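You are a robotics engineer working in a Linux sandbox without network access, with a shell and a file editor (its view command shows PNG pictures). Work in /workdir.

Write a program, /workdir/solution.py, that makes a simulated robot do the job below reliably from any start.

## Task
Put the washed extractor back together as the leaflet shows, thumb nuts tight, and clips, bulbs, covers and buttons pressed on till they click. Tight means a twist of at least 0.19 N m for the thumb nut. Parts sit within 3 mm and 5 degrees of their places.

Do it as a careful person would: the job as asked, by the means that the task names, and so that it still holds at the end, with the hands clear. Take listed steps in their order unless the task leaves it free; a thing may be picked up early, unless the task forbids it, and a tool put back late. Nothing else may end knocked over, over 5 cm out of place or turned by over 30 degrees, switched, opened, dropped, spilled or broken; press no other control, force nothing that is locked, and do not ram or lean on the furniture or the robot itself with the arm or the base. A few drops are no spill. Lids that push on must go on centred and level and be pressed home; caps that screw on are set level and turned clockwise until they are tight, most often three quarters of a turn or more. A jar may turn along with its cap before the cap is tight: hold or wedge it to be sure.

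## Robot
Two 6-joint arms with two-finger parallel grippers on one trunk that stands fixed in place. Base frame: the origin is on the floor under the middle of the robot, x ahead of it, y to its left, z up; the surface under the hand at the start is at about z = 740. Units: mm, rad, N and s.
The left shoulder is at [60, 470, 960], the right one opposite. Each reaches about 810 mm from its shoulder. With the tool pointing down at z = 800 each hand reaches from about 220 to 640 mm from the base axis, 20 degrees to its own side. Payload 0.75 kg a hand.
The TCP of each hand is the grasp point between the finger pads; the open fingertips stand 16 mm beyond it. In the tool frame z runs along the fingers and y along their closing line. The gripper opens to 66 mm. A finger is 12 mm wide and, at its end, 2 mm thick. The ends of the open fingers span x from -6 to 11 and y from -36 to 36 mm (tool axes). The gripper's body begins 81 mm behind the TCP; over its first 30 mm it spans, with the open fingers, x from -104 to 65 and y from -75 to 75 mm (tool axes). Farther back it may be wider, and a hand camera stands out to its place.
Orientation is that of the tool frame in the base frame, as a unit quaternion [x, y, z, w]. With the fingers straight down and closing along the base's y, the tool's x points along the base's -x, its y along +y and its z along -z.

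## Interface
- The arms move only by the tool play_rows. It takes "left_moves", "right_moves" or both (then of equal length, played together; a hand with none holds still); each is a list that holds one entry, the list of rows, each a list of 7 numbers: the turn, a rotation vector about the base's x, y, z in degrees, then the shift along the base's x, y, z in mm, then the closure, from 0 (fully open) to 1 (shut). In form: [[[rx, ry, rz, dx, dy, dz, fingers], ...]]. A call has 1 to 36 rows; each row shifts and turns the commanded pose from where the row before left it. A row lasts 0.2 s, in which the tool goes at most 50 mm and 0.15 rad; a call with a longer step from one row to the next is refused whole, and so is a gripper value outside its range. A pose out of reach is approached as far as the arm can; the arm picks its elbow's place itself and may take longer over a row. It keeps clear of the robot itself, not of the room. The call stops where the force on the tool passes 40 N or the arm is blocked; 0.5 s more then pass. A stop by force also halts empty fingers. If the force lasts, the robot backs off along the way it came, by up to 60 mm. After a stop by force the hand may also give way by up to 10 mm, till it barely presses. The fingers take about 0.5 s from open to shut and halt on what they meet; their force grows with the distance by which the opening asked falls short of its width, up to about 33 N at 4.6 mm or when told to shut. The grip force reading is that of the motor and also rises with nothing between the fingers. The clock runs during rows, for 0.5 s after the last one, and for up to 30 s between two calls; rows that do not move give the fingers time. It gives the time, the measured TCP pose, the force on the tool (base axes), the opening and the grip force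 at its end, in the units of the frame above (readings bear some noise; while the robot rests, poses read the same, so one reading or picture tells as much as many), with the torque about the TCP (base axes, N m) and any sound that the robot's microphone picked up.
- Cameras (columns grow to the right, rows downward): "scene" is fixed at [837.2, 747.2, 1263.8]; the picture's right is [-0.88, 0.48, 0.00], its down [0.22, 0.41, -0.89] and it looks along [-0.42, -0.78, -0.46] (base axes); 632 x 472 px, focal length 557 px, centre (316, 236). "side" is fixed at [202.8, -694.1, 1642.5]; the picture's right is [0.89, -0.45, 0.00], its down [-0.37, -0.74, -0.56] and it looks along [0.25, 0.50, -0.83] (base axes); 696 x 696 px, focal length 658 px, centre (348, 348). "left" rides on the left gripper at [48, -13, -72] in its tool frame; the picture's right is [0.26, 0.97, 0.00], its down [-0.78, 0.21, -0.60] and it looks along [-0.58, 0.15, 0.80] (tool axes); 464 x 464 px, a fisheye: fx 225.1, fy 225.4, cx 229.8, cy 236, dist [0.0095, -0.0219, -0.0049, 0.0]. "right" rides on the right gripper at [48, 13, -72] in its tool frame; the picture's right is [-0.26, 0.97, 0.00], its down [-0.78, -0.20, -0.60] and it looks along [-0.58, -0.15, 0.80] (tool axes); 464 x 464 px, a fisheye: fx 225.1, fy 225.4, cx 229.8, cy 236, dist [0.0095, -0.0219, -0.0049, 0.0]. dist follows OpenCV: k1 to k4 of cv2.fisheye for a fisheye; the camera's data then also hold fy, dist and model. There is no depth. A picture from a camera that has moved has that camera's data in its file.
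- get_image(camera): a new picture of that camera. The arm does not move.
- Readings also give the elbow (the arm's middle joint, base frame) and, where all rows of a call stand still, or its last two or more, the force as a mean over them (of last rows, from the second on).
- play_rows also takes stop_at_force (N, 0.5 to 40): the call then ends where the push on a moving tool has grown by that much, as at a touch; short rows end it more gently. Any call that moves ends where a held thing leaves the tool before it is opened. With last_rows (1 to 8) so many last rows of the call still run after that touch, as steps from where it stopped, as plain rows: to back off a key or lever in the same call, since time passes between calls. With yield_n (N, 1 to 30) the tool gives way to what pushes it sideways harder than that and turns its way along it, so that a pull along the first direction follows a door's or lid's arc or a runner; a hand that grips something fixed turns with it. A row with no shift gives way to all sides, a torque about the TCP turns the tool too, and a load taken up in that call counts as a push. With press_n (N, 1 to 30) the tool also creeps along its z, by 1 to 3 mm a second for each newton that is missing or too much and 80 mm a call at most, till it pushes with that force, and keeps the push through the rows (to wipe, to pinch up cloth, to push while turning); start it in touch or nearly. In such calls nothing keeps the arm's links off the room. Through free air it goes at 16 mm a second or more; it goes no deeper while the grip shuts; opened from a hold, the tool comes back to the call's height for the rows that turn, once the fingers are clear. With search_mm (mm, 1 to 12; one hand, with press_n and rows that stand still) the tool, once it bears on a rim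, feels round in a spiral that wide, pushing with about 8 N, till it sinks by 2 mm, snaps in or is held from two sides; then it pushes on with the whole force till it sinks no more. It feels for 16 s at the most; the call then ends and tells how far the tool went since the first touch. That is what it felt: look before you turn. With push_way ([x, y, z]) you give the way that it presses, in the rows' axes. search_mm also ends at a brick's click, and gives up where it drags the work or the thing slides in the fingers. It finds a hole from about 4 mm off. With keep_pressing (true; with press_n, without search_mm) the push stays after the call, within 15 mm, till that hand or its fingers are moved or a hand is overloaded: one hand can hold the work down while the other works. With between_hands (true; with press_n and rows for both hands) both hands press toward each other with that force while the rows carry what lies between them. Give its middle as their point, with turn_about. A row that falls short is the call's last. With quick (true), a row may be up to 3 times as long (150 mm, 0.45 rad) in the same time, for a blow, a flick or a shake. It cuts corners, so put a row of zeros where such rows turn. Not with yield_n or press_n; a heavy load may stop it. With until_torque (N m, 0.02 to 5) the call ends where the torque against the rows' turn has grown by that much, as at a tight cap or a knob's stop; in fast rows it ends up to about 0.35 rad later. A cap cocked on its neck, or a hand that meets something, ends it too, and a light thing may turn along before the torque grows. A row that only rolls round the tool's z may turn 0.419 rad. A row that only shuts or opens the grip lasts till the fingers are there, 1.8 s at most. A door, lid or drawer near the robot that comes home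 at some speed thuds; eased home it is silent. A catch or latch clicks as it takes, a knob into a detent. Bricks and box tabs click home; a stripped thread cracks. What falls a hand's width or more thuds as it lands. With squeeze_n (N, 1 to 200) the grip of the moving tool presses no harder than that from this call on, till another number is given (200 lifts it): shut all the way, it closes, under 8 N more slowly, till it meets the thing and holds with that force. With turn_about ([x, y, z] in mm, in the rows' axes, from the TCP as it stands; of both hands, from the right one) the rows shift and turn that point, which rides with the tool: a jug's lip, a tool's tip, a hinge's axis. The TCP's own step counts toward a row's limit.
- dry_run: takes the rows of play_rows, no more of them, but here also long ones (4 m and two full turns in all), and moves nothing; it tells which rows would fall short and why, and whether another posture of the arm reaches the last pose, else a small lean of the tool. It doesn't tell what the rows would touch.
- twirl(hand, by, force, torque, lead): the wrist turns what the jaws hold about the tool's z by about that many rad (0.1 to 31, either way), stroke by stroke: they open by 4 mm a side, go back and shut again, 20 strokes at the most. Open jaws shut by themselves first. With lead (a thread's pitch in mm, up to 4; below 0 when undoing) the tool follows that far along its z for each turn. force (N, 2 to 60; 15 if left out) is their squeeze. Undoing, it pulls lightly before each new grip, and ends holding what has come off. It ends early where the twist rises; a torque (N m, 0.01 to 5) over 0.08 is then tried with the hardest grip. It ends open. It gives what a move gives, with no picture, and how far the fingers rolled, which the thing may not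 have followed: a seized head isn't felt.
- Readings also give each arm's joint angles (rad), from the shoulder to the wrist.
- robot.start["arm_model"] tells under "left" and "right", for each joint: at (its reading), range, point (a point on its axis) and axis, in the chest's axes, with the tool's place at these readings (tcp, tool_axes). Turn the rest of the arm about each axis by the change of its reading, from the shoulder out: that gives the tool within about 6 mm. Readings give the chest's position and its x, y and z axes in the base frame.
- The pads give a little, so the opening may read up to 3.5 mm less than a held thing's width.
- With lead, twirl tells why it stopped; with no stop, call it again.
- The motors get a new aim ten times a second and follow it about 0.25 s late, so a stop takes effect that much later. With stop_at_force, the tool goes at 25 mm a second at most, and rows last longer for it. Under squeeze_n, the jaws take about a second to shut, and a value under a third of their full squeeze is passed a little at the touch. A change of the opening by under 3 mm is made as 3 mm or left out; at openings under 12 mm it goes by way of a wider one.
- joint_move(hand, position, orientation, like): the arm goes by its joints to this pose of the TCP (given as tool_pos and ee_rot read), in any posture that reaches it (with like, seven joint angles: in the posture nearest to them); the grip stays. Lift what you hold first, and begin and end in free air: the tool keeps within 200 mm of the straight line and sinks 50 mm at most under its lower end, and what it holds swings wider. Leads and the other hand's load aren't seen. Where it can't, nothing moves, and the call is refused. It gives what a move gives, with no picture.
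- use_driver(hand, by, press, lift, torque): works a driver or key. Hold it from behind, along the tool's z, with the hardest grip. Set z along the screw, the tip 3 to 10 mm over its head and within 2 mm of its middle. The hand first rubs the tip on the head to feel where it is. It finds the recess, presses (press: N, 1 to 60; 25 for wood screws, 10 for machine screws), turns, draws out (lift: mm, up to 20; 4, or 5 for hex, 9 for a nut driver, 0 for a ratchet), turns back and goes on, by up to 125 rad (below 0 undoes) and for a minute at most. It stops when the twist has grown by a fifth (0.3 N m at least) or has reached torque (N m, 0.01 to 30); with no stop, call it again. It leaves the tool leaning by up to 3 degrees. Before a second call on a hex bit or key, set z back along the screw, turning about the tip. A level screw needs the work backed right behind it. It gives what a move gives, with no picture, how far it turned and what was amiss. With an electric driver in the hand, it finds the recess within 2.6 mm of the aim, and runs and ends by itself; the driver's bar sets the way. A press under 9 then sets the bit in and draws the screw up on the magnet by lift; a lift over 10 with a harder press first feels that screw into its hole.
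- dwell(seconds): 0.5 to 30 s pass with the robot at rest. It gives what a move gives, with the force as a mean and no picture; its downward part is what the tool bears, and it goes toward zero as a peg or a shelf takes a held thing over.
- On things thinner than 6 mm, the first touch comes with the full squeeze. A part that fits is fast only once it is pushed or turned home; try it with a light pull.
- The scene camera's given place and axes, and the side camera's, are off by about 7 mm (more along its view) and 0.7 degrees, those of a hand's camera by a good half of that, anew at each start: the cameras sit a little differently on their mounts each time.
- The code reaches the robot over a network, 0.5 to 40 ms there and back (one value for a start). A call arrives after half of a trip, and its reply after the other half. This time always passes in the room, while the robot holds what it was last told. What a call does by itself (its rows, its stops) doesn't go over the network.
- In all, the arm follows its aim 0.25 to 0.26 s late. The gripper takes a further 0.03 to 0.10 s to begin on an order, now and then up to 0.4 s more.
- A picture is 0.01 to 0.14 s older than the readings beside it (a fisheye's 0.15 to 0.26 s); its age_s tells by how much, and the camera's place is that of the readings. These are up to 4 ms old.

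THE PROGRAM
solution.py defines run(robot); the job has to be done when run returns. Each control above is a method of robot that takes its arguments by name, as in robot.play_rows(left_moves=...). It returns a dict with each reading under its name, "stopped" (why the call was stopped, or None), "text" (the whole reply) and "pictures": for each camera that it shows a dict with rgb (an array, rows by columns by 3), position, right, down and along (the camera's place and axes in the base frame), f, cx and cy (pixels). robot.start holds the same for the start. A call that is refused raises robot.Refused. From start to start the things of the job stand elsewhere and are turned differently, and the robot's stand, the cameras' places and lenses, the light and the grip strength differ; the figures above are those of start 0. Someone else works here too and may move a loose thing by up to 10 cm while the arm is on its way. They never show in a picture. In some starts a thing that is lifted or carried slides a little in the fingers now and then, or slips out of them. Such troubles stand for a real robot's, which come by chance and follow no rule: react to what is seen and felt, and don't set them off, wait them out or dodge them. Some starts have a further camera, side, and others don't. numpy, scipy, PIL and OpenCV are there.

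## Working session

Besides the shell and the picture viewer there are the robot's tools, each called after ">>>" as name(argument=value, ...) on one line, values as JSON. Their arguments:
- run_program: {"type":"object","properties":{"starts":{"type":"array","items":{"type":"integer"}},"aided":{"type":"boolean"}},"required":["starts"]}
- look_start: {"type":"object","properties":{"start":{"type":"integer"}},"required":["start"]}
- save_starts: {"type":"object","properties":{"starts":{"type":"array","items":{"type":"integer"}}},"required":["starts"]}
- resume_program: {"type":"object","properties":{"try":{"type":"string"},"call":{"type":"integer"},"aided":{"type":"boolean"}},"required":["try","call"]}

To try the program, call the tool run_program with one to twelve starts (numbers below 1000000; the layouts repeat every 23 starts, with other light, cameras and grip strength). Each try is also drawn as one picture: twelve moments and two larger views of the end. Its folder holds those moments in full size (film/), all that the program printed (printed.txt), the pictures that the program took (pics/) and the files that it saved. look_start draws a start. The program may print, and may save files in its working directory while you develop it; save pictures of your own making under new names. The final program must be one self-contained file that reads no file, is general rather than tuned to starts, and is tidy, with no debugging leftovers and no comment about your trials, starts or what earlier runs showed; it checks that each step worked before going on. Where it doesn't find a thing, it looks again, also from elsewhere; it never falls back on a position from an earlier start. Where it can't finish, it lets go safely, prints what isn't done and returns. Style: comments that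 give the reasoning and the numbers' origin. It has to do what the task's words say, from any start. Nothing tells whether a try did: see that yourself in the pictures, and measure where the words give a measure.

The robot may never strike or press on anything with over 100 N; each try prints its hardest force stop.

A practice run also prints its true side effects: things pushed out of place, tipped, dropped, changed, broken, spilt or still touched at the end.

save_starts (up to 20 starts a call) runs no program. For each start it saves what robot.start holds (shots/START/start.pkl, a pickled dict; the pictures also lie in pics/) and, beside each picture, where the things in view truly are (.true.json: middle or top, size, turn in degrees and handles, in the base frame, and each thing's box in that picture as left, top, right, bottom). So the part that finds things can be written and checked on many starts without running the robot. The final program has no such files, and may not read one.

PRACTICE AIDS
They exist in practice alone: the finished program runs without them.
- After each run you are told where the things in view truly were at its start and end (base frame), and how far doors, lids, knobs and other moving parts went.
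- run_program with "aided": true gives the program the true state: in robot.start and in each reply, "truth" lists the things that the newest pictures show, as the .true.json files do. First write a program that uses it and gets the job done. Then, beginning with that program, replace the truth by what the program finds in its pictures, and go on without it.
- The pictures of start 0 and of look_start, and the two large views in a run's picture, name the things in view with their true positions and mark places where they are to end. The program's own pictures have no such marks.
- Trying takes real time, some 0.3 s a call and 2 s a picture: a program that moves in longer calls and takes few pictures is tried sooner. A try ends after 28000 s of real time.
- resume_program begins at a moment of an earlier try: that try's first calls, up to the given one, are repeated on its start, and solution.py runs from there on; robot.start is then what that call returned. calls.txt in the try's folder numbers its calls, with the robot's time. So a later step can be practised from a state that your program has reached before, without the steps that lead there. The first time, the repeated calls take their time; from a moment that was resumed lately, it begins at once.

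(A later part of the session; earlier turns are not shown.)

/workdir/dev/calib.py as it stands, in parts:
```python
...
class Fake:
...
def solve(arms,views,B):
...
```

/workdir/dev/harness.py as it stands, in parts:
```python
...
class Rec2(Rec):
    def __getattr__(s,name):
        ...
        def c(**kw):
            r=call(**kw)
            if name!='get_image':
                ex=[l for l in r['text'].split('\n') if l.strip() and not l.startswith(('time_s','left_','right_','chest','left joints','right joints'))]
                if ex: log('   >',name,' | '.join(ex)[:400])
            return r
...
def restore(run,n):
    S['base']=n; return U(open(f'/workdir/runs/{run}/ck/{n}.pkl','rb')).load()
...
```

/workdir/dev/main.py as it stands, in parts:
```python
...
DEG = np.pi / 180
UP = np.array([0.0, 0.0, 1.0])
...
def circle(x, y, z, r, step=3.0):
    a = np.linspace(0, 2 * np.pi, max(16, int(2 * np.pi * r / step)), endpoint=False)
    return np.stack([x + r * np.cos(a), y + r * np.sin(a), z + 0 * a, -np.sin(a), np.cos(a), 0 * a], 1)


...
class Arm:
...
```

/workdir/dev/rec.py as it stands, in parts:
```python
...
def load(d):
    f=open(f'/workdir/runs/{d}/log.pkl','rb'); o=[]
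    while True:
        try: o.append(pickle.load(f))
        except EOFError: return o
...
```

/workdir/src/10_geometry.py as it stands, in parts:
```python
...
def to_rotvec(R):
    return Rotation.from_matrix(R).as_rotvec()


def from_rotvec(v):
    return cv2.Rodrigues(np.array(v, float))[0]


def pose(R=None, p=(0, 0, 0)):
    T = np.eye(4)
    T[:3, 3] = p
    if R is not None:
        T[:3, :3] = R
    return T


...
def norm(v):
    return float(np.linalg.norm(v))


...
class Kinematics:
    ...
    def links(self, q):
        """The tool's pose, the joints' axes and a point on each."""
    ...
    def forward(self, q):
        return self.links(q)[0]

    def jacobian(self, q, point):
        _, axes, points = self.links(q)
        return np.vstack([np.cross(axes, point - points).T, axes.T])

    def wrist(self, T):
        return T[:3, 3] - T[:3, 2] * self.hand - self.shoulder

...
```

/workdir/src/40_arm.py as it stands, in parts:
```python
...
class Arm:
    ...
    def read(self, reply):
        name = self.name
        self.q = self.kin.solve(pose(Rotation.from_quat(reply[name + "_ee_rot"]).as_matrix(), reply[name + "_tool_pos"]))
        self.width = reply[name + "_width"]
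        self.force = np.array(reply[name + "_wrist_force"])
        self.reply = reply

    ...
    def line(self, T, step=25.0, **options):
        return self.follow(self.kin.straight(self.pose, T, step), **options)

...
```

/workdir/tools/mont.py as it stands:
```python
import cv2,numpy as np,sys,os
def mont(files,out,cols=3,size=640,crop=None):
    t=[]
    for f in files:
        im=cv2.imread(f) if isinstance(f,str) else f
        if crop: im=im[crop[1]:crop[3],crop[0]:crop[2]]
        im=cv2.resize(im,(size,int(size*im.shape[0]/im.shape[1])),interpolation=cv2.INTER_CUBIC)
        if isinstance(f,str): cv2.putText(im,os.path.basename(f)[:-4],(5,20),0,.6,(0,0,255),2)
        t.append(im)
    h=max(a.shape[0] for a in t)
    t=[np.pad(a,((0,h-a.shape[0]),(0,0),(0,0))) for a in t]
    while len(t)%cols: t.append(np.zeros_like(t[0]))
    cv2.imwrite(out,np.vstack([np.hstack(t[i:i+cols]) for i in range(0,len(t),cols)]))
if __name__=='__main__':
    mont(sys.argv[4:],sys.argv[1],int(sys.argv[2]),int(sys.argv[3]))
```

View /workdir/v/m1.png

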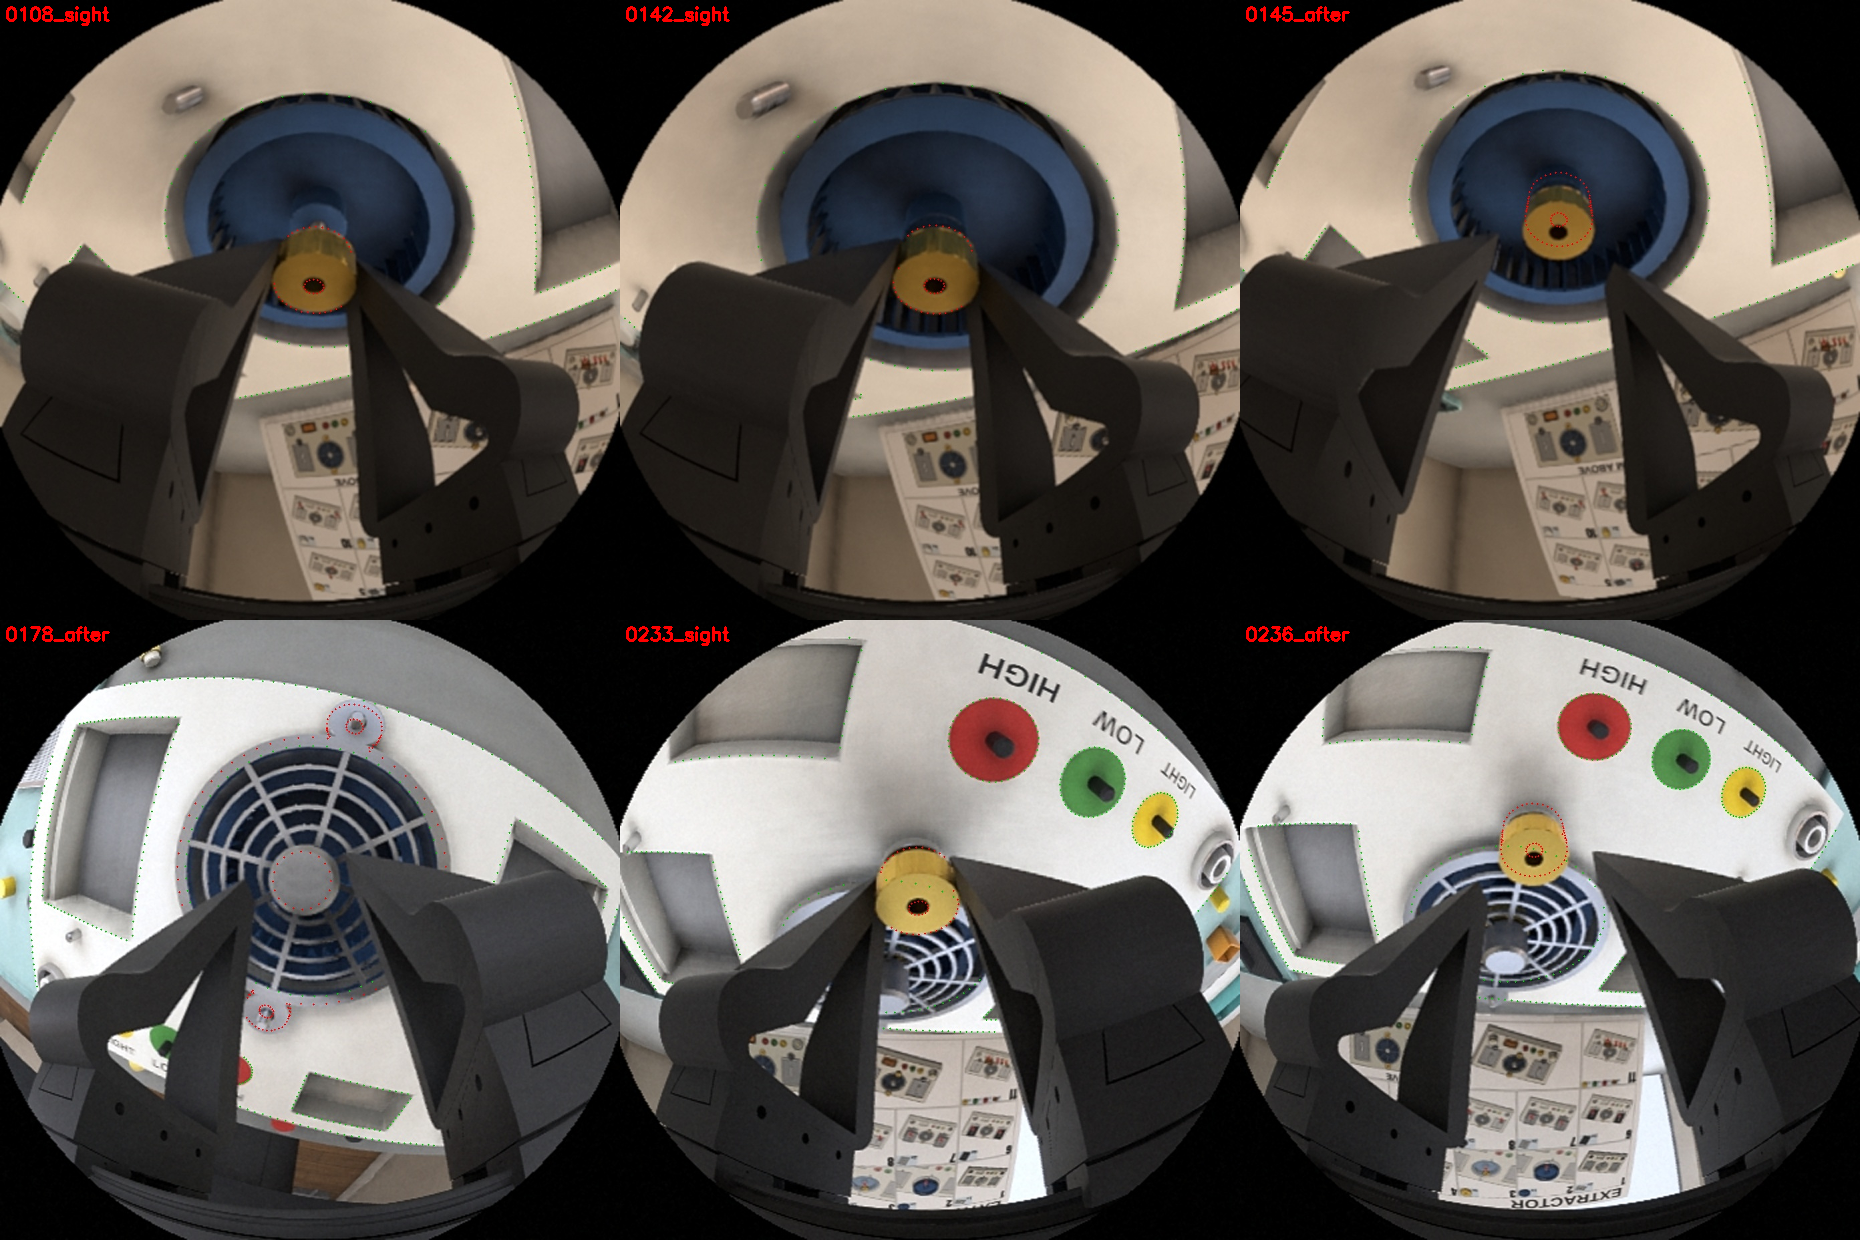

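```bash
cd /workdir; sed -i "s/'left joints','right joints'))\]\$/'left joints','right joints','stops so far'))]/" dev/harness.py; sed -i "s/if ex: log('   >',name,' | '.join(ex)\[:400\])/if ex: log('   >',' | '.join(ex).replace('; the commanded pose is now the measured one','').replace(' tool went since the first touch','')[:300])/" dev/harness.py; python3 - <<'E'
import sys; sys.path.insert(0,'dev')
from rec import load
import numpy as np
for run in('008_start1','008_start4'):
  L=load(run)
  for i,(n,kw,r,t) in enumerate(L):
    if i and n!='get_image' and r.get('stopped') and 'sank' not in r['stopped']:
        h='left' if 'left_moves' in kw else 'right'
        for j in range(i-3,i+2):
            n2,k2,r2,_=L[j]
            if n2!='get_image': print(run,j,np.array(k2[h+'_moves'][0]).sum(0)[:6].round(1),r2[h+'_tool_pos'],r2[h+'_wrist_force'],r2[h+'_width'],(r2.get('stopped') or '')[:90])
E
grep -v -e checkpoint -e ' find ' -e after -e 'sight' -e turned -e 'play_rows stops' -e 'out of reach' runs/008_start4/notes.txt | sed 's/ F=.*//; s/play_rows the [a-z]* tool went since the first touch//; s/stopped in row 5 ([a-z]* hand)://; s/; the commanded pose.*//; s/stops so far[^|]*//; s/it sank and.*/sank/; s/force=.*//' | tail -n +2| cut -c1-110 | cut -d' ' -f1,3- | grep -v grip; cd runs/008_start1; python3 ../../tools/mont.py ../../v/m1.png 4 380 o/0427* o/0471* o/0498* o/0501* o/0550* o/0553* o/0572* o/0601*
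```

```text
008_start1 428 [ -0.1  -0.1  -0.3  -1.   -1.6 -28.4] [470.6, 250.2, 763.5] [1.8, 0.1, 2.7] 32.0 
008_start1 429 [ 0.1 -0.4 -0.4  2.5 -0.8  1.6] [469.9, 249.9, 762.0] [-3.7, 1.4, 1.9] 32.0 
008_start1 430 [-0.3 -0.8  0.5  5.7  1.7  7.2] [471.6, 249.7, 763.6] [-0.2, 0.2, -1.2] 32.0 
008_start1 431 [0. 0. 0. 0. 0. 0.] [473.7, 248.9, 769.2] [-0.6, 0.5, 0.8] 14.4 stopped in row 1 (left hand): the force on the tool passed its limit at 40 N (the readings
008_start1 432 [-0.3 -0.2 -0.2  0.1 -0.8 29. ] [470.0, 250.6, 786.6] [2.5, -0.7, -3.4] 14.4 
008_start4 346 [ 0.3  4.1  0.1  2.3  4.  -5.6] [502.2, 128.9, 824.8] [-12.2, 7.9, 27.9] 7.0 
008_start4 347 [ 0.3  0.7 -0.1 -3.   2.1 -8.4] [501.8, 128.7, 823.2] [-4.3, 3.0, 32.7] 7.0 
008_start4 348 [ 0.8  0.5 -0.1 -4.5 -0.3 -6.7] [501.4, 128.2, 823.3] [-2.3, 1.0, 3.6] 7.0 stopped in row 2 (left hand): the force on the tool passed its limit at 42 N (the readings
008_start4 349 [ 0.9  0.4  0.1 -2.1  2.7 -6.8] [501.4, 128.3, 823.3] [4.3, -4.8, 5.5] 7.0 
008_start4 372 [ 0.1  2.8 -0.1  2.4 -3.1 -4.6] [501.3, -110.7, 826.8] [-9.4, -7.2, 24.3] 7.0 
008_start4 373 [-0.6  1.   0.3 -3.1 -0.6 -7.7] [501.6, -110.3, 826.7] [-3.8, -2.2, 28.5] 7.0 
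008_start4 374 [-0.7  0.5  0.  -4.6  0.4 -7.6] [497.4, -113.5, 808.8] [7.5, 6.6, 3.9] 7.0 stopped in row 1 (right hand): the force on the tool passed its limit at 40 N (the reading
008_start4 375 [ 1.  -1.6 -0.4  4.1  3.7 19.3] [497.6, -112.8, 813.8] [0.2, 0.5, -3.8] 7.0 
64 MOVE impeller left -20 -20 86
79 l offered  at=[0.5 0.0 3.2 -0.2 -0.1 -0.0] w=20.50
80    > : [-3.4, 4.4, -29.7] |  sank
80 l pressed  at=[-0.5 -0.2 -34.6 1.7 3.0 0.0] w=20.50
81 l seen  at=[-0.3 0.1 -34.4 2.3 4.6 -0.0] w=20.50
84 MOVE thumb nut left -20 -20 68
88 setback the thumb nut has moved
88 MOVE thumb nut left -20 -20 68
90 setback the thumb nut has moved
90 MOVE thumb nut left -20 -20 68
111 l offered  at=[0.0 1.4 -0.4 0.2 -0.2 0.0] w=24.00
112    > : [-0.1, -0.2, -5.8] |  sank
112 l pressed  at=[-2.8 0.8 -11.1 0.5 3.3 -0.0] w=23.50
145 l seen  at=[-5.6 0.7 -10.0 -1.0 2.7 0.0] w=5.40
148 MOVE guard right -20 -20 95
151 setback the guard isn't where it was
151 MOVE guard right -20 -20 95
155 setback the guard isn't where it was
155 MOVE guard right -20 -20 95
159 setback the guard isn't where it was
159 MOVE guard right -20 -20 95
161 setback the guard isn't where it was
161 skip guard
161 MOVE thumb nut right 8 8 50
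180 r offered  at=[-0.4 -0.8 18.4 -0.3 0.2 -0.0] w=24.00
181    > : [0.0, 0.1, -0.8]
181 r pressed  at=[4.4 2.3 5.1 0.3 -1.5 0.0] w=23.80
214 r seen  at=[4.4 2.3 5.3 1.5 -0.7 0.0] w=23.80
217 MOVE thumb nut left 32 32 92
239 l offered  at=[-0.1 0.2 17.6 0.3 -0.0 -0.0] w=24.00
240    > : [-0.6, -0.1, -4.2] |  sank
240 l pressed  at=[0.5 -2.7 9.0 -0.9 -0.3 0.0] w=23.80
273 l seen  at=[0.0 -1.6 8.8 0.2 -0.9 0.0] w=23.80
276 MOVE charcoal filter left 0 0 44
296 l offered  at=[0.3 0.5 5.5 1.6 -0.1 -0.2] w=7.00
297    > : [-0.1, 1.2, -16.4] |  sank
297 l pressed  at=[0.2 -3.7 -14.1 -2.7 -0.3 0.3] w=7.00
298 l seen  at=[-0.8 -3.6 -10.7 -0.5 -0.5 0.1] w=7.00
301 MOVE charcoal filter right 0 0 48
323 r offered  at=[1.9 0.2 4.0 1.0 -0.2 0.0] w=7.00
324    > : [-3.1, -2.5, -5.2] |  sank
324 r pressed  at=[1.8 0.4 -4.5 -0.8 -1.6 0.9] w=7.00
325 r seen  at=[0.5 2.0 -7.9 -3.0 -1.3 -0.1] w=7.00
328 MOVE grease filter left 0 0 41
350 l offered  at=[-3.6 -0.3 9.1 -3.1 0.9 0.4] w=7.00
351    > : [1.8, -1.0, 0.4] | 
351 l pressed  at=[-4.7 -2.7 9.5 -4.0 1.2 -0.2] w=7.00
352 l seen  at=[-4.6 0.0 8.6 -7.4 1.1 0.4] w=7.00
355 MOVE grease filter right 0 0 46
376 r offered  at=[-0.9 0.6 -2.1 -0.0 0.3 -0.2] w=7.00
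377    > : [-2.8, -0.2, -0.2] | 
377 r pressed  at=[1.6 0.1 -7.3 -2.9 -1.3 -1.4] w=7.00
378 r seen  at=[1.3 2.1 -4.1 -2.4 -1.4 -0.6] w=7.00
381 MOVE clip right 0 0 39
402 r offered  at=[-0.5 -0.2 13.6 0.5 -0.6 -0.0] w=14.90
403    > : [-0.9, -0.1, -10.6] | heard: snap | |  sank
403 r pressed  at=[1.3 2.8 -2.3 2.0 -1.7 -0.0] w=14.60
404 r seen  at=[0.3 1.1 -0.4 1.9 -1.9 -0.0] w=14.60
407 MOVE clip left 0 0 39
424 l offered  at=[1.4 0.0 14.9 -0.2 -1.1 0.0] w=14.90
425    > : [-3.9, 3.3, -10.1] | heard: snap | |  sank
425 l pressed  at=[1.2 -0.4 -2.2 -1.0 -3.1 -0.0] w=14.90
426 l seen  at=[0.5 -0.6 -1.0 -1.0 -3.0 -0.0] w=14.90
429 skip bulb
429 skip bulb
429 MOVE lamp cover right 0 0 21
449 r offered  at=[0.8 -0.2 34.8 -0.2 -0.1 -0.0] w=40.80
450    > : [-1.0, 0.1, -1.7] | 
450 r pressed  at=[4.9 5.0 3.4 1.5 -1.8 0.0] w=40.80
451 r seen  at=[2.2 4.6 4.5 -0.3 -0.7 0.0] w=40.80
454 MOVE lamp cover left 0 0 26
473 l offered  at=[1.8 -1.5 32.2 -0.0 -0.0 -0.0] w=41.90
474    > : [0.1, -0.4, -5.4] | 
474 l pressed  at=[1.2 -9.4 -0.2 -1.7 1.1 -0.0] w=42.10
475 l seen  at=[-0.0 -9.3 0.3 -1.7 1.2 -0.0] w=42.10
478 MOVE grease cup left 27 27 95
497 l offered  at=[-0.1 -0.1 4.8 0.4 0.1 -0.1] w=32.70
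498    > : [-5.5, 2.8, -19.3] | |  sank
498 l pressed  at=[2.1 -1.8 -16.3 2.4 -2.3 0.5] w=32.70
499 l seen  at=[-1.8 -2.0 -16.3 2.6 0.6 0.4] w=32.70
502 MOVE red button left 0 0 27
520 l offered  at=[-1.3 -0.6 14.7 -0.1 0.2 0.0] w=17.80
521    > : [-0.8, 4.3, -9.5] | |  sank
521 l pressed  at=[2.5 -2.0 -4.5 -2.4 -0.9 -0.0] w=17.80
522 l seen  at=[2.1 -1.5 -4.0 -2.5 -0.6 -0.0] w=17.80
523    > play_rows heard: snap | 
525 MOVE green button left 0 0 28
541 l offered  at=[-0.5 -0.2 14.9 0.0 0.2 -0.0] w=17.80
542    > : [-3.5, 4.5, -8.5] | |  sank
542 l pressed  at=[1.4 -0.6 -2.0 -0.9 -2.6 0.0] w=17.80
543 l seen  at=[1.2 -0.4 -2.5 -0.8 -2.7 0.0] w=17.80
546 MOVE yellow button left 0 0 27
563 l offered  at=[0.0 -0.1 14.5 0.2 -0.0 0.0] w=18.10
564    > : [-2.8, 4.9, -8.7] | |  sank
564 l pressed  at=[2.3 -0.8 -2.2 -1.7 -1.3 0.0] w=17.80
565 l seen  at=[1.9 -1.1 -1.8 -1.5 -1.1 -0.0] w=17.80
```

View /workdir/v/m1.png

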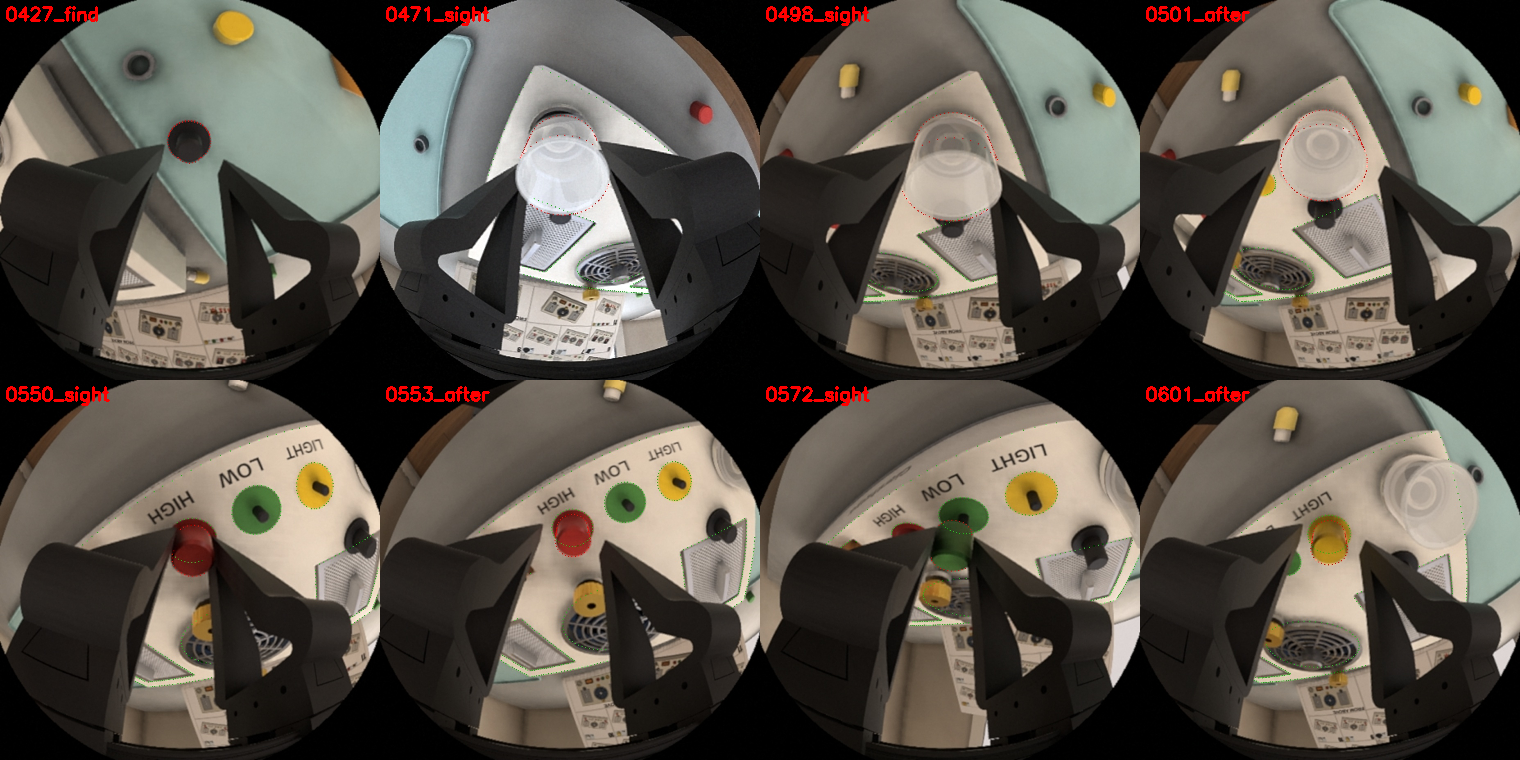

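```bash
cd /workdir; cat > dev/joints.py <<'E'
import sys; sys.path.insert(0,'/workdir/dev')
from calib import *
def track(run):
    """per call: hand, q_cmd path, q before, q after, free?"""
    L=load(run); st=L[0][2]; A={h:Arm(Fake(st),h) for h in('left','right')}; C={h:a.kin.forward(a.q) for h,a in A.items()}; out=[]; epoch={h:0 for h in A}
    for i,(n,kw,r,t) in enumerate(L[1:],1):
        if n=='get_image': continue
        h='left' if 'left_moves' in kw else 'right'; a=A[h]; q0=a.q; Q=[a.kin.solve(C[h])]
        for row in kw[h+'_moves'][0]:
            C[h]=pose(from_rotvec(np.array(row[:3])*DEG)@C[h][:3,:3],C[h][:3,3]+row[3:6]); Q.append(a.kin.solve(C[h]))
        for b in A.values(): b.read(r)
        odd=bool(r.get('stopped')) or 'press_n' in kw or 'out of reach' in r['text']
        if odd: C[h]=a.kin.forward(a.q); epoch[h]+=1
        else: out.append(dict(i=i,h=h,Q=np.array(Q),q0=q0,q=a.q,epoch=epoch[h],F=a.force,Tq=np.array(r[h+'_wrist_torque']),arm=a,w=a.width,rep=r))
    return out
if __name__=='__main__':
  for run in sys.argv[1:]:
    D=track(run)
    for h in('left','right'):
        d=[x for x in D if x['h']==h]
        print(run,h)
        for j in range(6):
            s=[x for x in d if abs(x['q'][j]-x['q0'][j])>.15*DEG and np.abs(np.diff(x['Q'][:,j])).max()>0]
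            dirs=[]
            for x in s:
                dq=np.diff(x['Q'][:,j]); dq=dq[np.abs(dq)>1e-6]; dirs.append(np.sign(dq[-1]) if np.all(np.sign(dq[-3:])==np.sign(dq[-1])) and np.sign(dq[-1])==np.sign(x['q'][j]-x['q0'][j]) else 0)
            s=[x for x,k in zip(s,dirs) if k]; dirs=np.array([k for k in dirs if k])
            e=np.array([x['Q'][-1,j]-x['q'][j] for x in s])/DEG
            r=np.array([norm(x['arm'].kin.wrist(x['arm'].kin.forward(x['q']))[:2]) for x in s]); r=(r-450)/100
            ep=sorted({x['epoch'] for x in s}); E=np.array([[x['epoch']==k for k in ep] for x in s],float)
            X=np.c_[dirs,dirs*r,r,E]; o=least_squares(lambda b:X@b-e,np.zeros(X.shape[1]),loss='soft_l1',f_scale=.1)
            print(f' j{j+1} n={len(e)} band={o.x[0]:.2f} +{o.x[1]:.2f}/100mm bias slope {o.x[2]:.2f} mad={np.median(np.abs(o.fun)):.3f} p90={np.percentile(np.abs(o.fun),90):.2f} epochs',o.x[3:10])
E
python3 dev/joints.py 008_start1 008_start4
```

```text
008_start1 leftTraceback (most recent call last):
  File "/workdir/dev/joints.py", line 26, in <module>
    dq=np.diff(x['Q'][:,j]); dq=dq[np.abs(dq)>1e-6]; dirs.append(np.sign(dq[-1]) if np.all(np.sign(dq[-3:])==np.sign(dq[-1])) and np.sign(dq[-1])==np.sign(x['q'][j]-x['q0'][j]) else 0)
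                                                                                                                     ~~^^^^
IndexError: index -1 is out of bounds for axis 0 with size 0
```

```bash
cd /workdir; sed -i 's/np.abs(np.diff(x\[.Q.\]\[:,j\])).max()>0\]/np.abs(np.diff(x["Q"][:,j])).max()>1e-5]/' dev/joints.py; python3 dev/joints.py 008_start1 008_start4
```

```text
008_start1 left
 j1 n=71 band=0.36 +0.05/100mm bias slope -0.02 mad=0.134 p90=0.52 epochs [ 0.24 -0.01  0.8   0.08  1.56 -0.04 -0.12]
 j2 n=116 band=0.75 +0.15/100mm bias slope -0.09 mad=0.220 p90=0.80 epochs [-0.09 -0.23 -1.64  0.02 -2.09 -0.54  0.75]
 j3 n=117 band=0.30 +0.09/100mm bias slope -0.69 mad=0.347 p90=1.11 epochs [-1.07  0.8   0.76  0.56  0.83  0.58 -0.55]
 j4 n=118 band=0.04 +0.02/100mm bias slope -0.32 mad=0.180 p90=0.64 epochs [-0.4   0.35  0.44  0.1   0.61  0.17  0.09]
 j5 n=140 band=0.08 +-0.08/100mm bias slope 0.44 mad=0.278 p90=0.73 epochs [ 0.37 -0.52 -0.71 -0.46 -0.15 -0.25  0.07]
 j6 n=119 band=0.02 +0.15/100mm bias slope 0.30 mad=0.192 p90=0.71 epochs [ 0.24 -0.38  0.01  0.17  0.61 -0.33 -0.19]
008_start1 right
 j1 n=59 band=0.24 +-0.03/100mm bias slope -0.12 mad=0.109 p90=0.45 epochs [ 0.44 -0.74 -0.11  0.8   0.11  0.94 -0.33]
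 j2 n=93 band=0.89 +-0.10/100mm bias slope -0.93 mad=0.312 p90=1.19 epochs [ 0.08 -0.63  1.15 -1.13  0.26  0.47 -0.67]
 j3 n=97 band=0.64 +-0.40/100mm bias slope 0.57 mad=0.618 p90=1.95 epochs [ 0.06  4.12 -1.07  4.63  0.09 -0.22  0.66]
 j4 n=89 band=-0.02 +-0.13/100mm bias slope 0.68 mad=0.364 p90=1.84 epochs [-0.71 -1.53 -0.04 -3.15 -1.05 -1.72  0.35]
 j5 n=109 band=0.02 +-0.10/100mm bias slope -0.10 mad=0.323 p90=2.22 epochs [-1.34 -6.88  0.26 -6.11 -0.34 -0.57 -0.47]
 j6 n=89 band=0.23 +-0.02/100mm bias slope -0.12 mad=0.376 p90=1.30 epochs [ 0.61  0.3  -0.39  1.34  0.19  0.98 -0.28]
008_start4 left
 j1 n=94 band=0.30 +-0.05/100mm bias slope 0.03 mad=0.153 p90=1.04 epochs [ 0.22 -0.76 -0.03 -1.74 -0.16 -0.12 -0.02]
 j2 n=142 band=0.78 +0.01/100mm bias slope -0.59 mad=0.268 p90=2.96 epochs [-0.03 -0.41 -0.01  2.15  0.21 -1.41 -0.1 ]
 j3 n=148 band=0.35 +-0.21/100mm bias slope -0.21 mad=0.495 p90=6.37 epochs [-0.88  2.24  1.19 -3.64  1.09  0.01  0.19]
 j4 n=123 band=0.09 +-0.31/100mm bias slope -0.14 mad=0.343 p90=4.27 epochs [-0.65  0.27 -0.31  7.53  0.05 -0.44  0.05]
 j5 n=161 band=0.10 +-0.02/100mm bias slope 0.36 mad=0.430 p90=5.90 epochs [ 0.29 -4.53 -1.77  3.36 -1.03 -0.13 -0.35]
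 j6 n=119 band=0.17 +0.01/100mm bias slope 0.08 mad=0.342 p90=7.62 epochs [  0.36  -0.13  -0.06 -14.46   0.04  -0.97   0.07]
008_start4 right
 j1 n=56 band=0.26 +0.01/100mm bias slope -0.15 mad=0.130 p90=0.57 epochs [ 0.55 -1.55  0.05 -0.85 -0.08 -0.82]
 j2 n=84 band=0.85 +0.26/100mm bias slope -0.48 mad=0.297 p90=2.42 epochs [ 0.1   0.03  0.05 -1.54 -0.31 -0.91]
 j3 n=85 band=0.15 +0.12/100mm bias slope -0.44 mad=0.432 p90=3.82 epochs [-0.4  -0.59  1.34  1.29  0.91  0.57 -0.75]
 j4 n=62 band=0.01 +-0.05/100mm bias slope 0.17 mad=0.197 p90=0.70 epochs [-1.37 -0.71 -0.49 -0.54 -0.1   0.11]
 j5 n=93 band=0.09 +-0.03/100mm bias slope 0.34 mad=0.289 p90=2.60 epochs [-0.21  0.3  -0.94 -1.32 -0.91 -0.58  0.65]
 j6 n=71 band=0.23 +-0.00/100mm bias slope -0.20 mad=0.175 p90=0.62 epochs [0.89 0.82 0.32 0.16 0.63 0.2  0.34]
```

```bash
cd /workdir; cat > /tmp/j.py <<'E'
import sys; sys.path.insert(0,'/workdir/dev')
from joints import *
D=track('008_start1')
f=lambda v:' '.join(f'{x/DEG:6.2f}' for x in v)
for x in D:
    if 160<=x['i']<=173 or 186<=x['i']<=199 or 378<=x['i']<=391:
        print(x['i'],len(x['Q'])-1,'dcmd',f(x['Q'][-1]-x['Q'][0]),'| dq',f(x['q']-x['q0']),'| e',f(x['Q'][-1]-x['q']))
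E
python3 /tmp/j.py
```

```text
160 4 dcmd   0.00   0.00   0.00   0.00   0.00   0.00 | dq  -0.01  -0.02  -0.04  -0.13  -0.05   0.06 | e   0.24  -0.07  -0.47  -1.49  -1.14   1.41
161 3 dcmd  -0.00  -3.14  -0.03   0.27   3.29  -0.66 | dq  -0.01  -2.53  -0.07  -0.06   2.94   0.01 | e   0.25  -0.68  -0.43  -1.15  -0.79   0.75
162 32 dcmd  35.04  19.05 -47.37   0.39  -6.95 -146.56 | dq  35.43  20.12 -51.50  -1.77  -3.53 -145.55 | e  -0.14  -1.75   3.70   1.01  -4.21  -0.26
164 3 dcmd   0.58  -4.05   8.30  -1.59  -8.80   2.02 | dq   0.50  -3.21   9.69  -1.56  -9.58   2.33 | e  -0.06  -2.59   2.31   0.97  -3.43  -0.57
165 2 dcmd   0.09   0.60  -0.46  -0.02   0.43  -0.40 | dq   0.10   0.06  -0.35  -0.19   0.76  -0.14 | e  -0.07  -2.05   2.20   1.14  -3.75  -0.83
166 2 dcmd  -0.03   0.34  -0.14   0.19  -0.33   0.12 | dq   0.06  -0.16   0.12   0.10  -0.36   0.02 | e  -0.16  -1.54   1.94   1.23  -3.73  -0.74
167 2 dcmd  -0.33   0.66  -0.20   0.04   0.16   0.03 | dq   0.04   0.09  -0.26   0.01  -0.14   0.15 | e  -0.53  -0.97   2.00   1.26  -3.43  -0.85
169 2 dcmd  -0.36   1.12  -2.58   1.01   2.58  -1.32 | dq   0.02   1.12  -2.33   0.82   2.67  -1.12 | e  -0.91  -0.97   1.74   1.45  -3.51  -1.05
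170 2 dcmd  -0.36   0.11  -0.44   0.17  -0.20  -0.23 | dq  -0.35   0.31  -0.72   0.29  -0.04  -0.47 | e  -0.92  -1.18   2.02   1.33  -3.67  -0.81
171 2 dcmd  -0.00  -1.05   0.39  -0.22   0.04   0.41 | dq  -0.12  -0.08  -0.39   0.22   0.49  -0.01 | e  -0.80  -2.14   2.80   0.89  -4.12  -0.40
172 2 dcmd   0.49  -0.56   0.63  -0.37  -0.48   0.25 | dq   0.02   0.20   0.49  -0.49  -0.82   0.15 | e  -0.33  -2.91   2.94   1.01  -3.78  -0.29
186 4 dcmd   0.00   0.00   0.00   0.00   0.00   0.00 | dq   0.04  -0.08   0.09   0.12  -0.15  -0.06 | e  -0.21   0.11   2.58   0.29  -6.30  -0.78
187 3 dcmd  -0.00  -4.03   0.06   0.41   3.44  -0.49 | dq   0.10  -2.45  -0.21  -0.22   3.35   0.25 | e  -0.30  -1.47   2.85   0.92  -6.20  -1.52
188 16 dcmd  34.09  15.47 -41.74  -6.56  28.85  22.52 | dq  33.52  16.52 -46.38  -4.68  30.30  19.44 | e   0.27  -2.52   7.49  -0.96  -7.66   1.56
190 3 dcmd   0.05   1.63   1.62   1.06  -1.98   0.50 | dq   0.02   1.22   2.26   0.92  -2.06   0.66 | e   0.29  -2.11   6.84  -0.82  -7.57   1.40
191 2 dcmd  -0.00  -0.60  -0.41  -0.15  -0.10  -0.40 | dq   0.02   0.07  -0.07  -0.01  -0.50   0.03 | e   0.27  -2.79   6.50  -0.97  -7.17   0.97
192 2 dcmd  -0.05  -0.97  -0.17  -0.01   0.43  -0.15 | dq  -0.02   0.00  -0.06   0.13   0.61  -0.35 | e   0.25  -3.76   6.39  -1.11  -7.34   1.16
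193 2 dcmd   0.05  -0.20  -0.15  -0.20  -0.21   0.45 | dq  -0.01  -0.05   0.01  -0.09  -0.05   0.03 | e   0.31  -3.92   6.23  -1.23  -7.50   1.58
195 2 dcmd  -0.30   0.03  -0.62   0.57   0.76  -0.58 | dq   0.01  -0.10  -0.33   0.38   0.44  -0.08 | e  -0.01  -3.79   5.94  -1.04  -7.18   1.08
196 2 dcmd  -0.26   0.56  -0.33  -0.20   0.15  -0.01 | dq   0.01  -0.02  -0.45  -0.24   0.23   0.05 | e  -0.27  -3.21   6.06  -1.01  -7.26   1.03
197 2 dcmd  -0.08   0.69   0.30   0.21  -0.19  -0.08 | dq  -0.13   0.08  -0.17   0.19   0.10   0.04 | e  -0.22  -2.60   6.53  -0.99  -7.55   0.91
198 2 dcmd   0.26   0.31   0.22  -0.20  -0.14  -0.11 | dq   0.06  -0.08   0.61  -0.48  -0.63   0.06 | e  -0.01  -2.21   6.13  -0.71  -7.06   0.74
378 4 dcmd   0.00   0.00   0.00   0.00   0.00   0.00 | dq  -0.02   0.26  -0.57  -0.23   0.45   0.07 | e  -0.20   0.65   0.12  -1.10  -0.77   0.51
379 3 dcmd   0.00  -4.13  -0.42   0.03   3.01  -0.09 | dq  -0.02  -2.00  -0.66  -0.05   3.01   0.06 | e  -0.18  -1.49   0.36  -1.02  -0.77   0.36
380 16 dcmd  34.66  -0.75  -4.43  -0.28   6.82  33.82 | dq  34.50  -2.17  -5.60  -0.96   6.51  34.01 | e  -0.02  -0.07   1.53  -0.34  -0.46   0.18
382 3 dcmd  -0.78   0.52   3.47   1.57  -3.94  -0.00 | dq  -0.47   0.34   3.88   1.22  -4.08   0.24 | e  -0.33   0.11   1.12   0.00  -0.33  -0.05
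383 2 dcmd   0.50   0.11  -0.48   0.14   0.19  -0.36 | dq   0.03   0.32  -0.29   0.23   0.38  -0.27 | e   0.15  -0.10   0.93  -0.08  -0.52  -0.14
384 2 dcmd   0.17  -0.96  -0.07  -0.20  -0.28   0.37 | dq  -0.05  -0.05   0.17  -0.05  -0.70  -0.03 | e   0.37  -1.01   0.69  -0.23  -0.10   0.25
385 2 dcmd   0.22  -0.72  -0.25  -0.04   0.42   0.10 | dq   0.14  -0.09  -0.32  -0.19   0.73   0.19 | e   0.45  -1.63   0.77  -0.08  -0.41   0.17
387 2 dcmd   0.30  -0.79   0.82  -0.58  -0.53   0.29 | dq   0.22  -0.88   0.74  -0.55  -0.62   0.04 | e   0.53  -1.55   0.85  -0.11  -0.32   0.42
388 2 dcmd   0.07   0.34  -0.49   0.20   0.19   0.16 | dq   0.12  -0.03   0.03   0.07   0.25   0.21 | e   0.49  -1.18   0.33   0.02  -0.37   0.37
389 2 dcmd  -0.21   0.48  -0.31   0.06  -0.21  -0.23 | dq   0.04   0.00  -0.42  -0.06   0.01   0.06 | e   0.23  -0.70   0.44   0.14  -0.59   0.08
390 2 dcmd  -0.29   0.46   0.47   0.12  -0.20  -0.17 | dq  -0.03   0.05  -0.07   0.11  -0.38  -0.05 | e  -0.03  -0.30   0.98   0.16  -0.41  -0.03
```

```bash
cd /workdir; cat > /tmp/j2.py <<'E'
import sys; sys.path.insert(0,'/workdir/dev')
from harness import *
from calib import load,Fake
np.set_printoptions(precision=2)
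for run,ck in(('008_start1',64),('008_start4',64)):
  job=restore(run,ck); L=load(run); st=L[0][2]
  for h in('left','right'):
    off=[a for a in job.arms if a.name==h][0].offsets
    a=Arm(Fake(st),h); seq=[(None,a.q)]
    for i,(n,kw,r,t) in enumerate(L[1:],1):
        if n=='get_image' or h+'_moves' not in kw: continue
        a.read(r)
        if r.get('stopped') or 'press_n' in kw or 'out of reach' in r['text']: break
        seq.append((kw[h+'_moves'][0],a.q))
    def errs(o,cart=False):
        C=a.kin.forward(seq[0][1]+o); E=[]
        for rows,q in seq[1:]:
            for row in rows: C=pose(from_rotvec(np.array(row[:3])*DEG)@C[:3,:3],C[:3,3]+row[3:6])
            T=a.kin.forward(q+o); E.append(np.r_[C[:3,3]-T[:3,3],to_rotvec(C[:3,:3]@T[:3,:3].T)/DEG] if cart else (a.kin.solve(C)-q-o)/DEG)
        return np.array(E)
    print(run,h,len(seq),'offsets',off/DEG)
    for nm,o in(('read',0*off),('true',off),('neg',-off)): print('  ',nm,errs(o).std(0),errs(o,True).std(0))
E
python3 /tmp/j2.py
```

```text
008_start1 left 33 offsets [ 1.09  0.23  0.13 -2.93 -0.16 -1.06]
   read [0.5  0.87 1.08 0.89 1.02 0.93] [2.64 2.94 8.92 0.66 0.81 0.35]
   true [0.68 1.79 2.27 2.18 2.57 1.94] [3.29 3.   9.76 1.38 2.07 1.06]
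   neg [0.56 1.35 2.93 1.32 3.31 1.16] [3.02 3.94 8.28 1.53 1.45 0.99]
008_start1 right 37 offsets [-0.4  -0.08  0.06  0.99  0.44 -0.09]
   read [0.47 1.2  1.5  1.15 1.48 0.94] [2.72 2.84 7.07 1.73 0.7  0.48]
   true [0.39 1.86 2.86 0.97 2.89 0.71] [2.93 3.76 7.35 2.22 1.33 0.53]
   neg [0.59 0.82 1.23 1.59 1.14 1.38] [2.81 2.24 6.84 1.32 1.17 0.51]
008_start4 left 29 offsets [-0.29 -0.18  0.02  1.49 -0.88 -3.55]
   read [0.31 1.37 1.5  0.53 1.58 0.44] [2.54 2.53 8.64 1.22 1.07 0.4 ]
   true [0.44 0.99 1.17 1.32 1.   1.05] [2.71 2.42 7.84 0.62 1.49 0.57]
   neg [0.57 2.01 2.77 1.79 2.94 1.39] [2.91 2.93 9.52 2.49 1.28 0.83]
008_start4 right 38 offsets [ 1.04  0.2  -0.41 -3.    0.02 -4.04]
   read [0.27 0.9  1.04 0.7  1.01 0.83] [2.02 2.16 7.4  0.84 0.83 0.46]
   true [0.47 1.29 1.79 1.77 1.89 1.99] [2.87 2.48 7.53 1.51 1.11 0.84]
   neg [0.45 1.19 2.15 1.43 1.86 1.  ] [2.1  3.84 7.45 1.2  1.67 0.76]
```

```bash
cd /workdir; cat > /tmp/j3.py <<'E'
import sys; sys.path.insert(0,'/workdir/dev')
from calib import *
def epochs(run,h):
    L=load(run); st=L[0][2]; a=Arm(Fake(st),h); eps=[]; cur=dict(T0=a.kin.forward(a.q),calls=[]); Rc=np.eye(3); pc=np.zeros(3)
    for i,(n,kw,r,t) in enumerate(L[1:],1):
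        if n=='get_image' or h+'_moves' not in kw: continue
        q0=a.q; a.read(r)
        if r.get('stopped') or 'press_n' in kw or 'out of reach' in r['text']:
            eps.append(cur); cur=dict(T0=a.kin.forward(a.q),calls=[]); Rc=np.eye(3); pc=np.zeros(3); continue
        for row in kw[h+'_moves'][0]: Rc=from_rotvec(np.array(row[:3])*DEG)@Rc; pc=pc+row[3:6]
        cur['calls'].append(dict(i=i,R=Rc,p=pc,q=a.q,dq=a.q-q0,F=np.r_[a.force,np.array(r[h+'_wrist_torque'])*1000],w=a.width,rows=kw[h+'_moves'][0]))
    return a,[e for e in eps+[cur] if len(e['calls'])>8]
def grav(a,q):
    T,ax,pt=a.kin.links(q); P=[(pt[1]+pt[2])/2,(pt[2]+pt[3])/2,pt[3]+T[:3,2]*80,pt[3]+T[:3,2]*80+T[:3,0]*50]
    tq=lambda j,p:np.cross(p-pt[j],-UP)@ax[j]/100
    return np.array([[tq(j,p)*(j<=lim) for p,lim in zip(P,(1,2,5,5))] for j in range(6)])
for run,h in(('008_start1','left'),('008_start1','right'),('008_start4','right')):
    a,eps=epochs(run,h); C=[(k,c) for k,e in enumerate(eps) for c in e['calls']]
    Ts=[a.kin.forward(c['q']) for k,c in C]
    use=np.array([T[2,3]>825 or (T[2,3]>770 and abs(T[1,3])>230) for T in Ts]); C=[x for x,u in zip(C,use) if u]
    dq=np.array([c['dq'] for k,c in C]); sg=np.sign(dq)*(np.abs(dq)>.3*DEG); G=np.array([grav(a,c['q']) for k,c in C]); n=len(eps)
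    def E(x):
        X=x.reshape(n,6)*[1,1,1,DEG,DEG,DEG]
        return np.array([a.kin.solve(pose(c['R']@from_rotvec(X[k,3:])@eps[k]['T0'][:3,:3],eps[k]['T0'][:3,3]+X[k,:3]+c['p']))-c['q'] for k,c in C])/DEG
    def res(x,show=False):
        e=E(x); out=[]
        for j in range(6):
            m=sg[:,j]!=0; X=np.c_[np.ones(len(C)),sg[:,j],sg[:,j]*np.abs(G[:,j,:3].sum(1)),G[:,j]][m]; b=np.linalg.solve(X.T@X+1e-3*np.eye(7),X.T@e[m,j]); r=e[m,j]-X@b; out.append(r)
            if show: print(f'  j{j+1} n={m.sum()} const,band,band*load,grav',b,f'mad {np.median(np.abs(r)):.2f} p90 {np.percentile(np.abs(r),90):.2f}')
        return np.r_[np.concatenate(out),x*np.tile([.01]*3+[.03]*3,n)]
    o=least_squares(res,np.zeros(6*n),loss='soft_l1',f_scale=.2,max_nfev=12); print(run,h,o.x.reshape(n,6)[:3].round(1).tolist()); res(o.x,True)
E
python3 /tmp/j3.py
```

```text
008_start1 left [[0.8, -0.5, 7.5, -0.6, -1.2, -0.0], [4.4, -5.6, 21.6, -1.8, -1.3, -0.1], [9.6, 6.7, 3.4, -0.2, -0.8, 0.4]]
  j1 n=50 const,band,band*load,grav [0.02 0.23 0.   0.   0.   0.   0.  ] mad 0.12 p90 0.24
  j2 n=72 const,band,band*load,grav [-0.84  0.29  0.03 -1.31  0.47 -0.01 -0.14] mad 0.16 p90 0.67
  j3 n=74 const,band,band*load,grav [ 0.77  0.2  -0.    0.   -0.38 -0.39  0.14] mad 0.16 p90 0.55
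  j4 n=56 const,band,band*load,grav [-0.04  0.05  0.07  0.    0.   -1.17 -0.07] mad 0.12 p90 0.31
  j5 n=90 const,band,band*load,grav [ 0.09 -0.01  0.2   0.    0.   -0.07  0.23] mad 0.15 p90 0.41
  j6 n=63 const,band,band*load,grav [ 0.01  0.19 -0.    0.    0.   -0.   -2.22] mad 0.13 p90 0.46
008_start1 right [[-3.0, -0.9, -1.3, 1.3, -0.3, 0.3], [1.4, 2.3, 2.0, 1.4, -1.4, 0.8], [0.2, 2.1, 1.6, 1.9, -0.9, -0.2]]
  j1 n=43 const,band,band*load,grav [-0.08  0.29  0.    0.    0.    0.    0.  ] mad 0.16 p90 0.34
  j2 n=58 const,band,band*load,grav [ 4.25  0.26  0.03  5.57 -2.71  0.59 -0.91] mad 0.31 p90 0.87
  j3 n=67 const,band,band*load,grav [-3.54  0.02  0.03  0.    5.95 -1.99  1.03] mad 0.33 p90 0.91
  j4 n=51 const,band,band*load,grav [-0.07 -0.03  0.97  0.    0.   -2.06 -0.62] mad 0.12 p90 0.30
  j5 n=72 const,band,band*load,grav [-2.55  0.01 -0.41  0.    0.   -0.06 -0.81] mad 0.18 p90 0.62
  j6 n=48 const,band,band*load,grav [-0.14  0.22  0.    0.    0.    0.    4.42] mad 0.24 p90 0.80
008_start4 right [[-0.2, 0.7, 9.7, 1.3, -0.9, -0.8], [-17.3, 17.2, 5.7, 1.3, 0.1, 1.9], [5.1, 4.8, 14.7, 1.4, -1.1, -0.9]]
  j1 n=36 const,band,band*load,grav [0.1  0.19 0.   0.   0.   0.   0.  ] mad 0.11 p90 0.25
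  j2 n=56 const,band,band*load,grav [-0.27 -1.18  0.2  -2.2   2.61 -2.08  0.57] mad 0.29 p90 0.79
  j3 n=68 const,band,band*load,grav [ 0.99 -0.44  0.15  0.   -1.11  0.53 -0.46] mad 0.18 p90 0.65
  j4 n=34 const,band,band*load,grav [-0.04  0.07  0.08  0.    0.   -0.59 -0.33] mad 0.09 p90 0.29
  j5 n=69 const,band,band*load,grav [-0.05  0.03 -0.32  0.    0.   -1.03  0.22] mad 0.14 p90 0.35
  j6 n=35 const,band,band*load,grav [ 0.89  0.2  -0.    0.    0.    0.    2.37] mad 0.09 p90 0.33
```

```bash
cd /workdir; cat > /tmp/j4.py <<'E'
import sys; sys.path.insert(0,'/workdir/dev')
from joints import *
import cv2
D=track('008_start1')+track('008_start4')
for x in D:
    a=x['arm']; T=a.kin.forward(x['q']); x['tau']=a.kin.jacobian(x['q'],T[:3,3]).T@np.r_[x['F']/1000,x['Tq']]; x['e']=(x['Q'][-1]-x['q'])/DEG; x['T']=T
P=[(a,b) for a,b in zip(D,D[1:]) if a['h']==b['h'] and a['epoch']==b['epoch'] and norm(a['T'][:3,3]-b['T'][:3,3])<30 and norm(a['q']-b['q'])<.15]
de=np.array([b['e']-a['e'] for a,b in P]); dt=np.array([b['tau']-a['tau'] for a,b in P])
im=np.full((520,1320,3),255,np.uint8)
for j in range(6):
    o=least_squares(lambda k:dt[:,j]-k*de[:,j],[0.],loss='soft_l1',f_scale=.1); print(j+1,'Nm/deg',o.x,'corr',np.corrcoef(de[:,j],dt[:,j])[0,1].round(2),'sd tau',dt[:,j].std().round(2))
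    s=100/(2.5*dt[:,j].std())
    for u,v in zip(de[:,j],dt[:,j]): cv2.circle(im,(int(110+220*j+np.clip(u*45,-105,105)),int(130-np.clip(v*s,-125,125))),1,(200,0,0),-1)
    for x in D:
        if x['T'][2,3]>825: cv2.circle(im,(int(110+220*j+np.clip((x['q'][j]-x['q0'][j])/DEG*30,-100,100)+np.random.randn()),int(390-np.clip(x['tau'][j]*s,-125,125))),1,(0,0,200) if x['h']=='left' else (0,150,0),-1)
    cv2.putText(im,f'{100/s:.2f}Nm',(220*j+5,20),0,.5,0); cv2.line(im,(220*j,0),(220*j,520),0)
cv2.line(im,(0,390),(1320,390),0); cv2.imwrite('v/m1.png',im)
E
python3 /tmp/j4.py
```

```text
1 Nm/deg [-0.69] corr -0.37 sd tau 0.5
2 Nm/deg [-1.11] corr -0.49 sd tau 1.55
3 Nm/deg [-1.69] corr -0.37 sd tau 1.79
4 Nm/deg [-0.01] corr -0.03 sd tau 0.16
5 Nm/deg [-0.87] corr -0.27 sd tau 1.26
6 Nm/deg [-0.07] corr -0.33 sd tau 0.07
```

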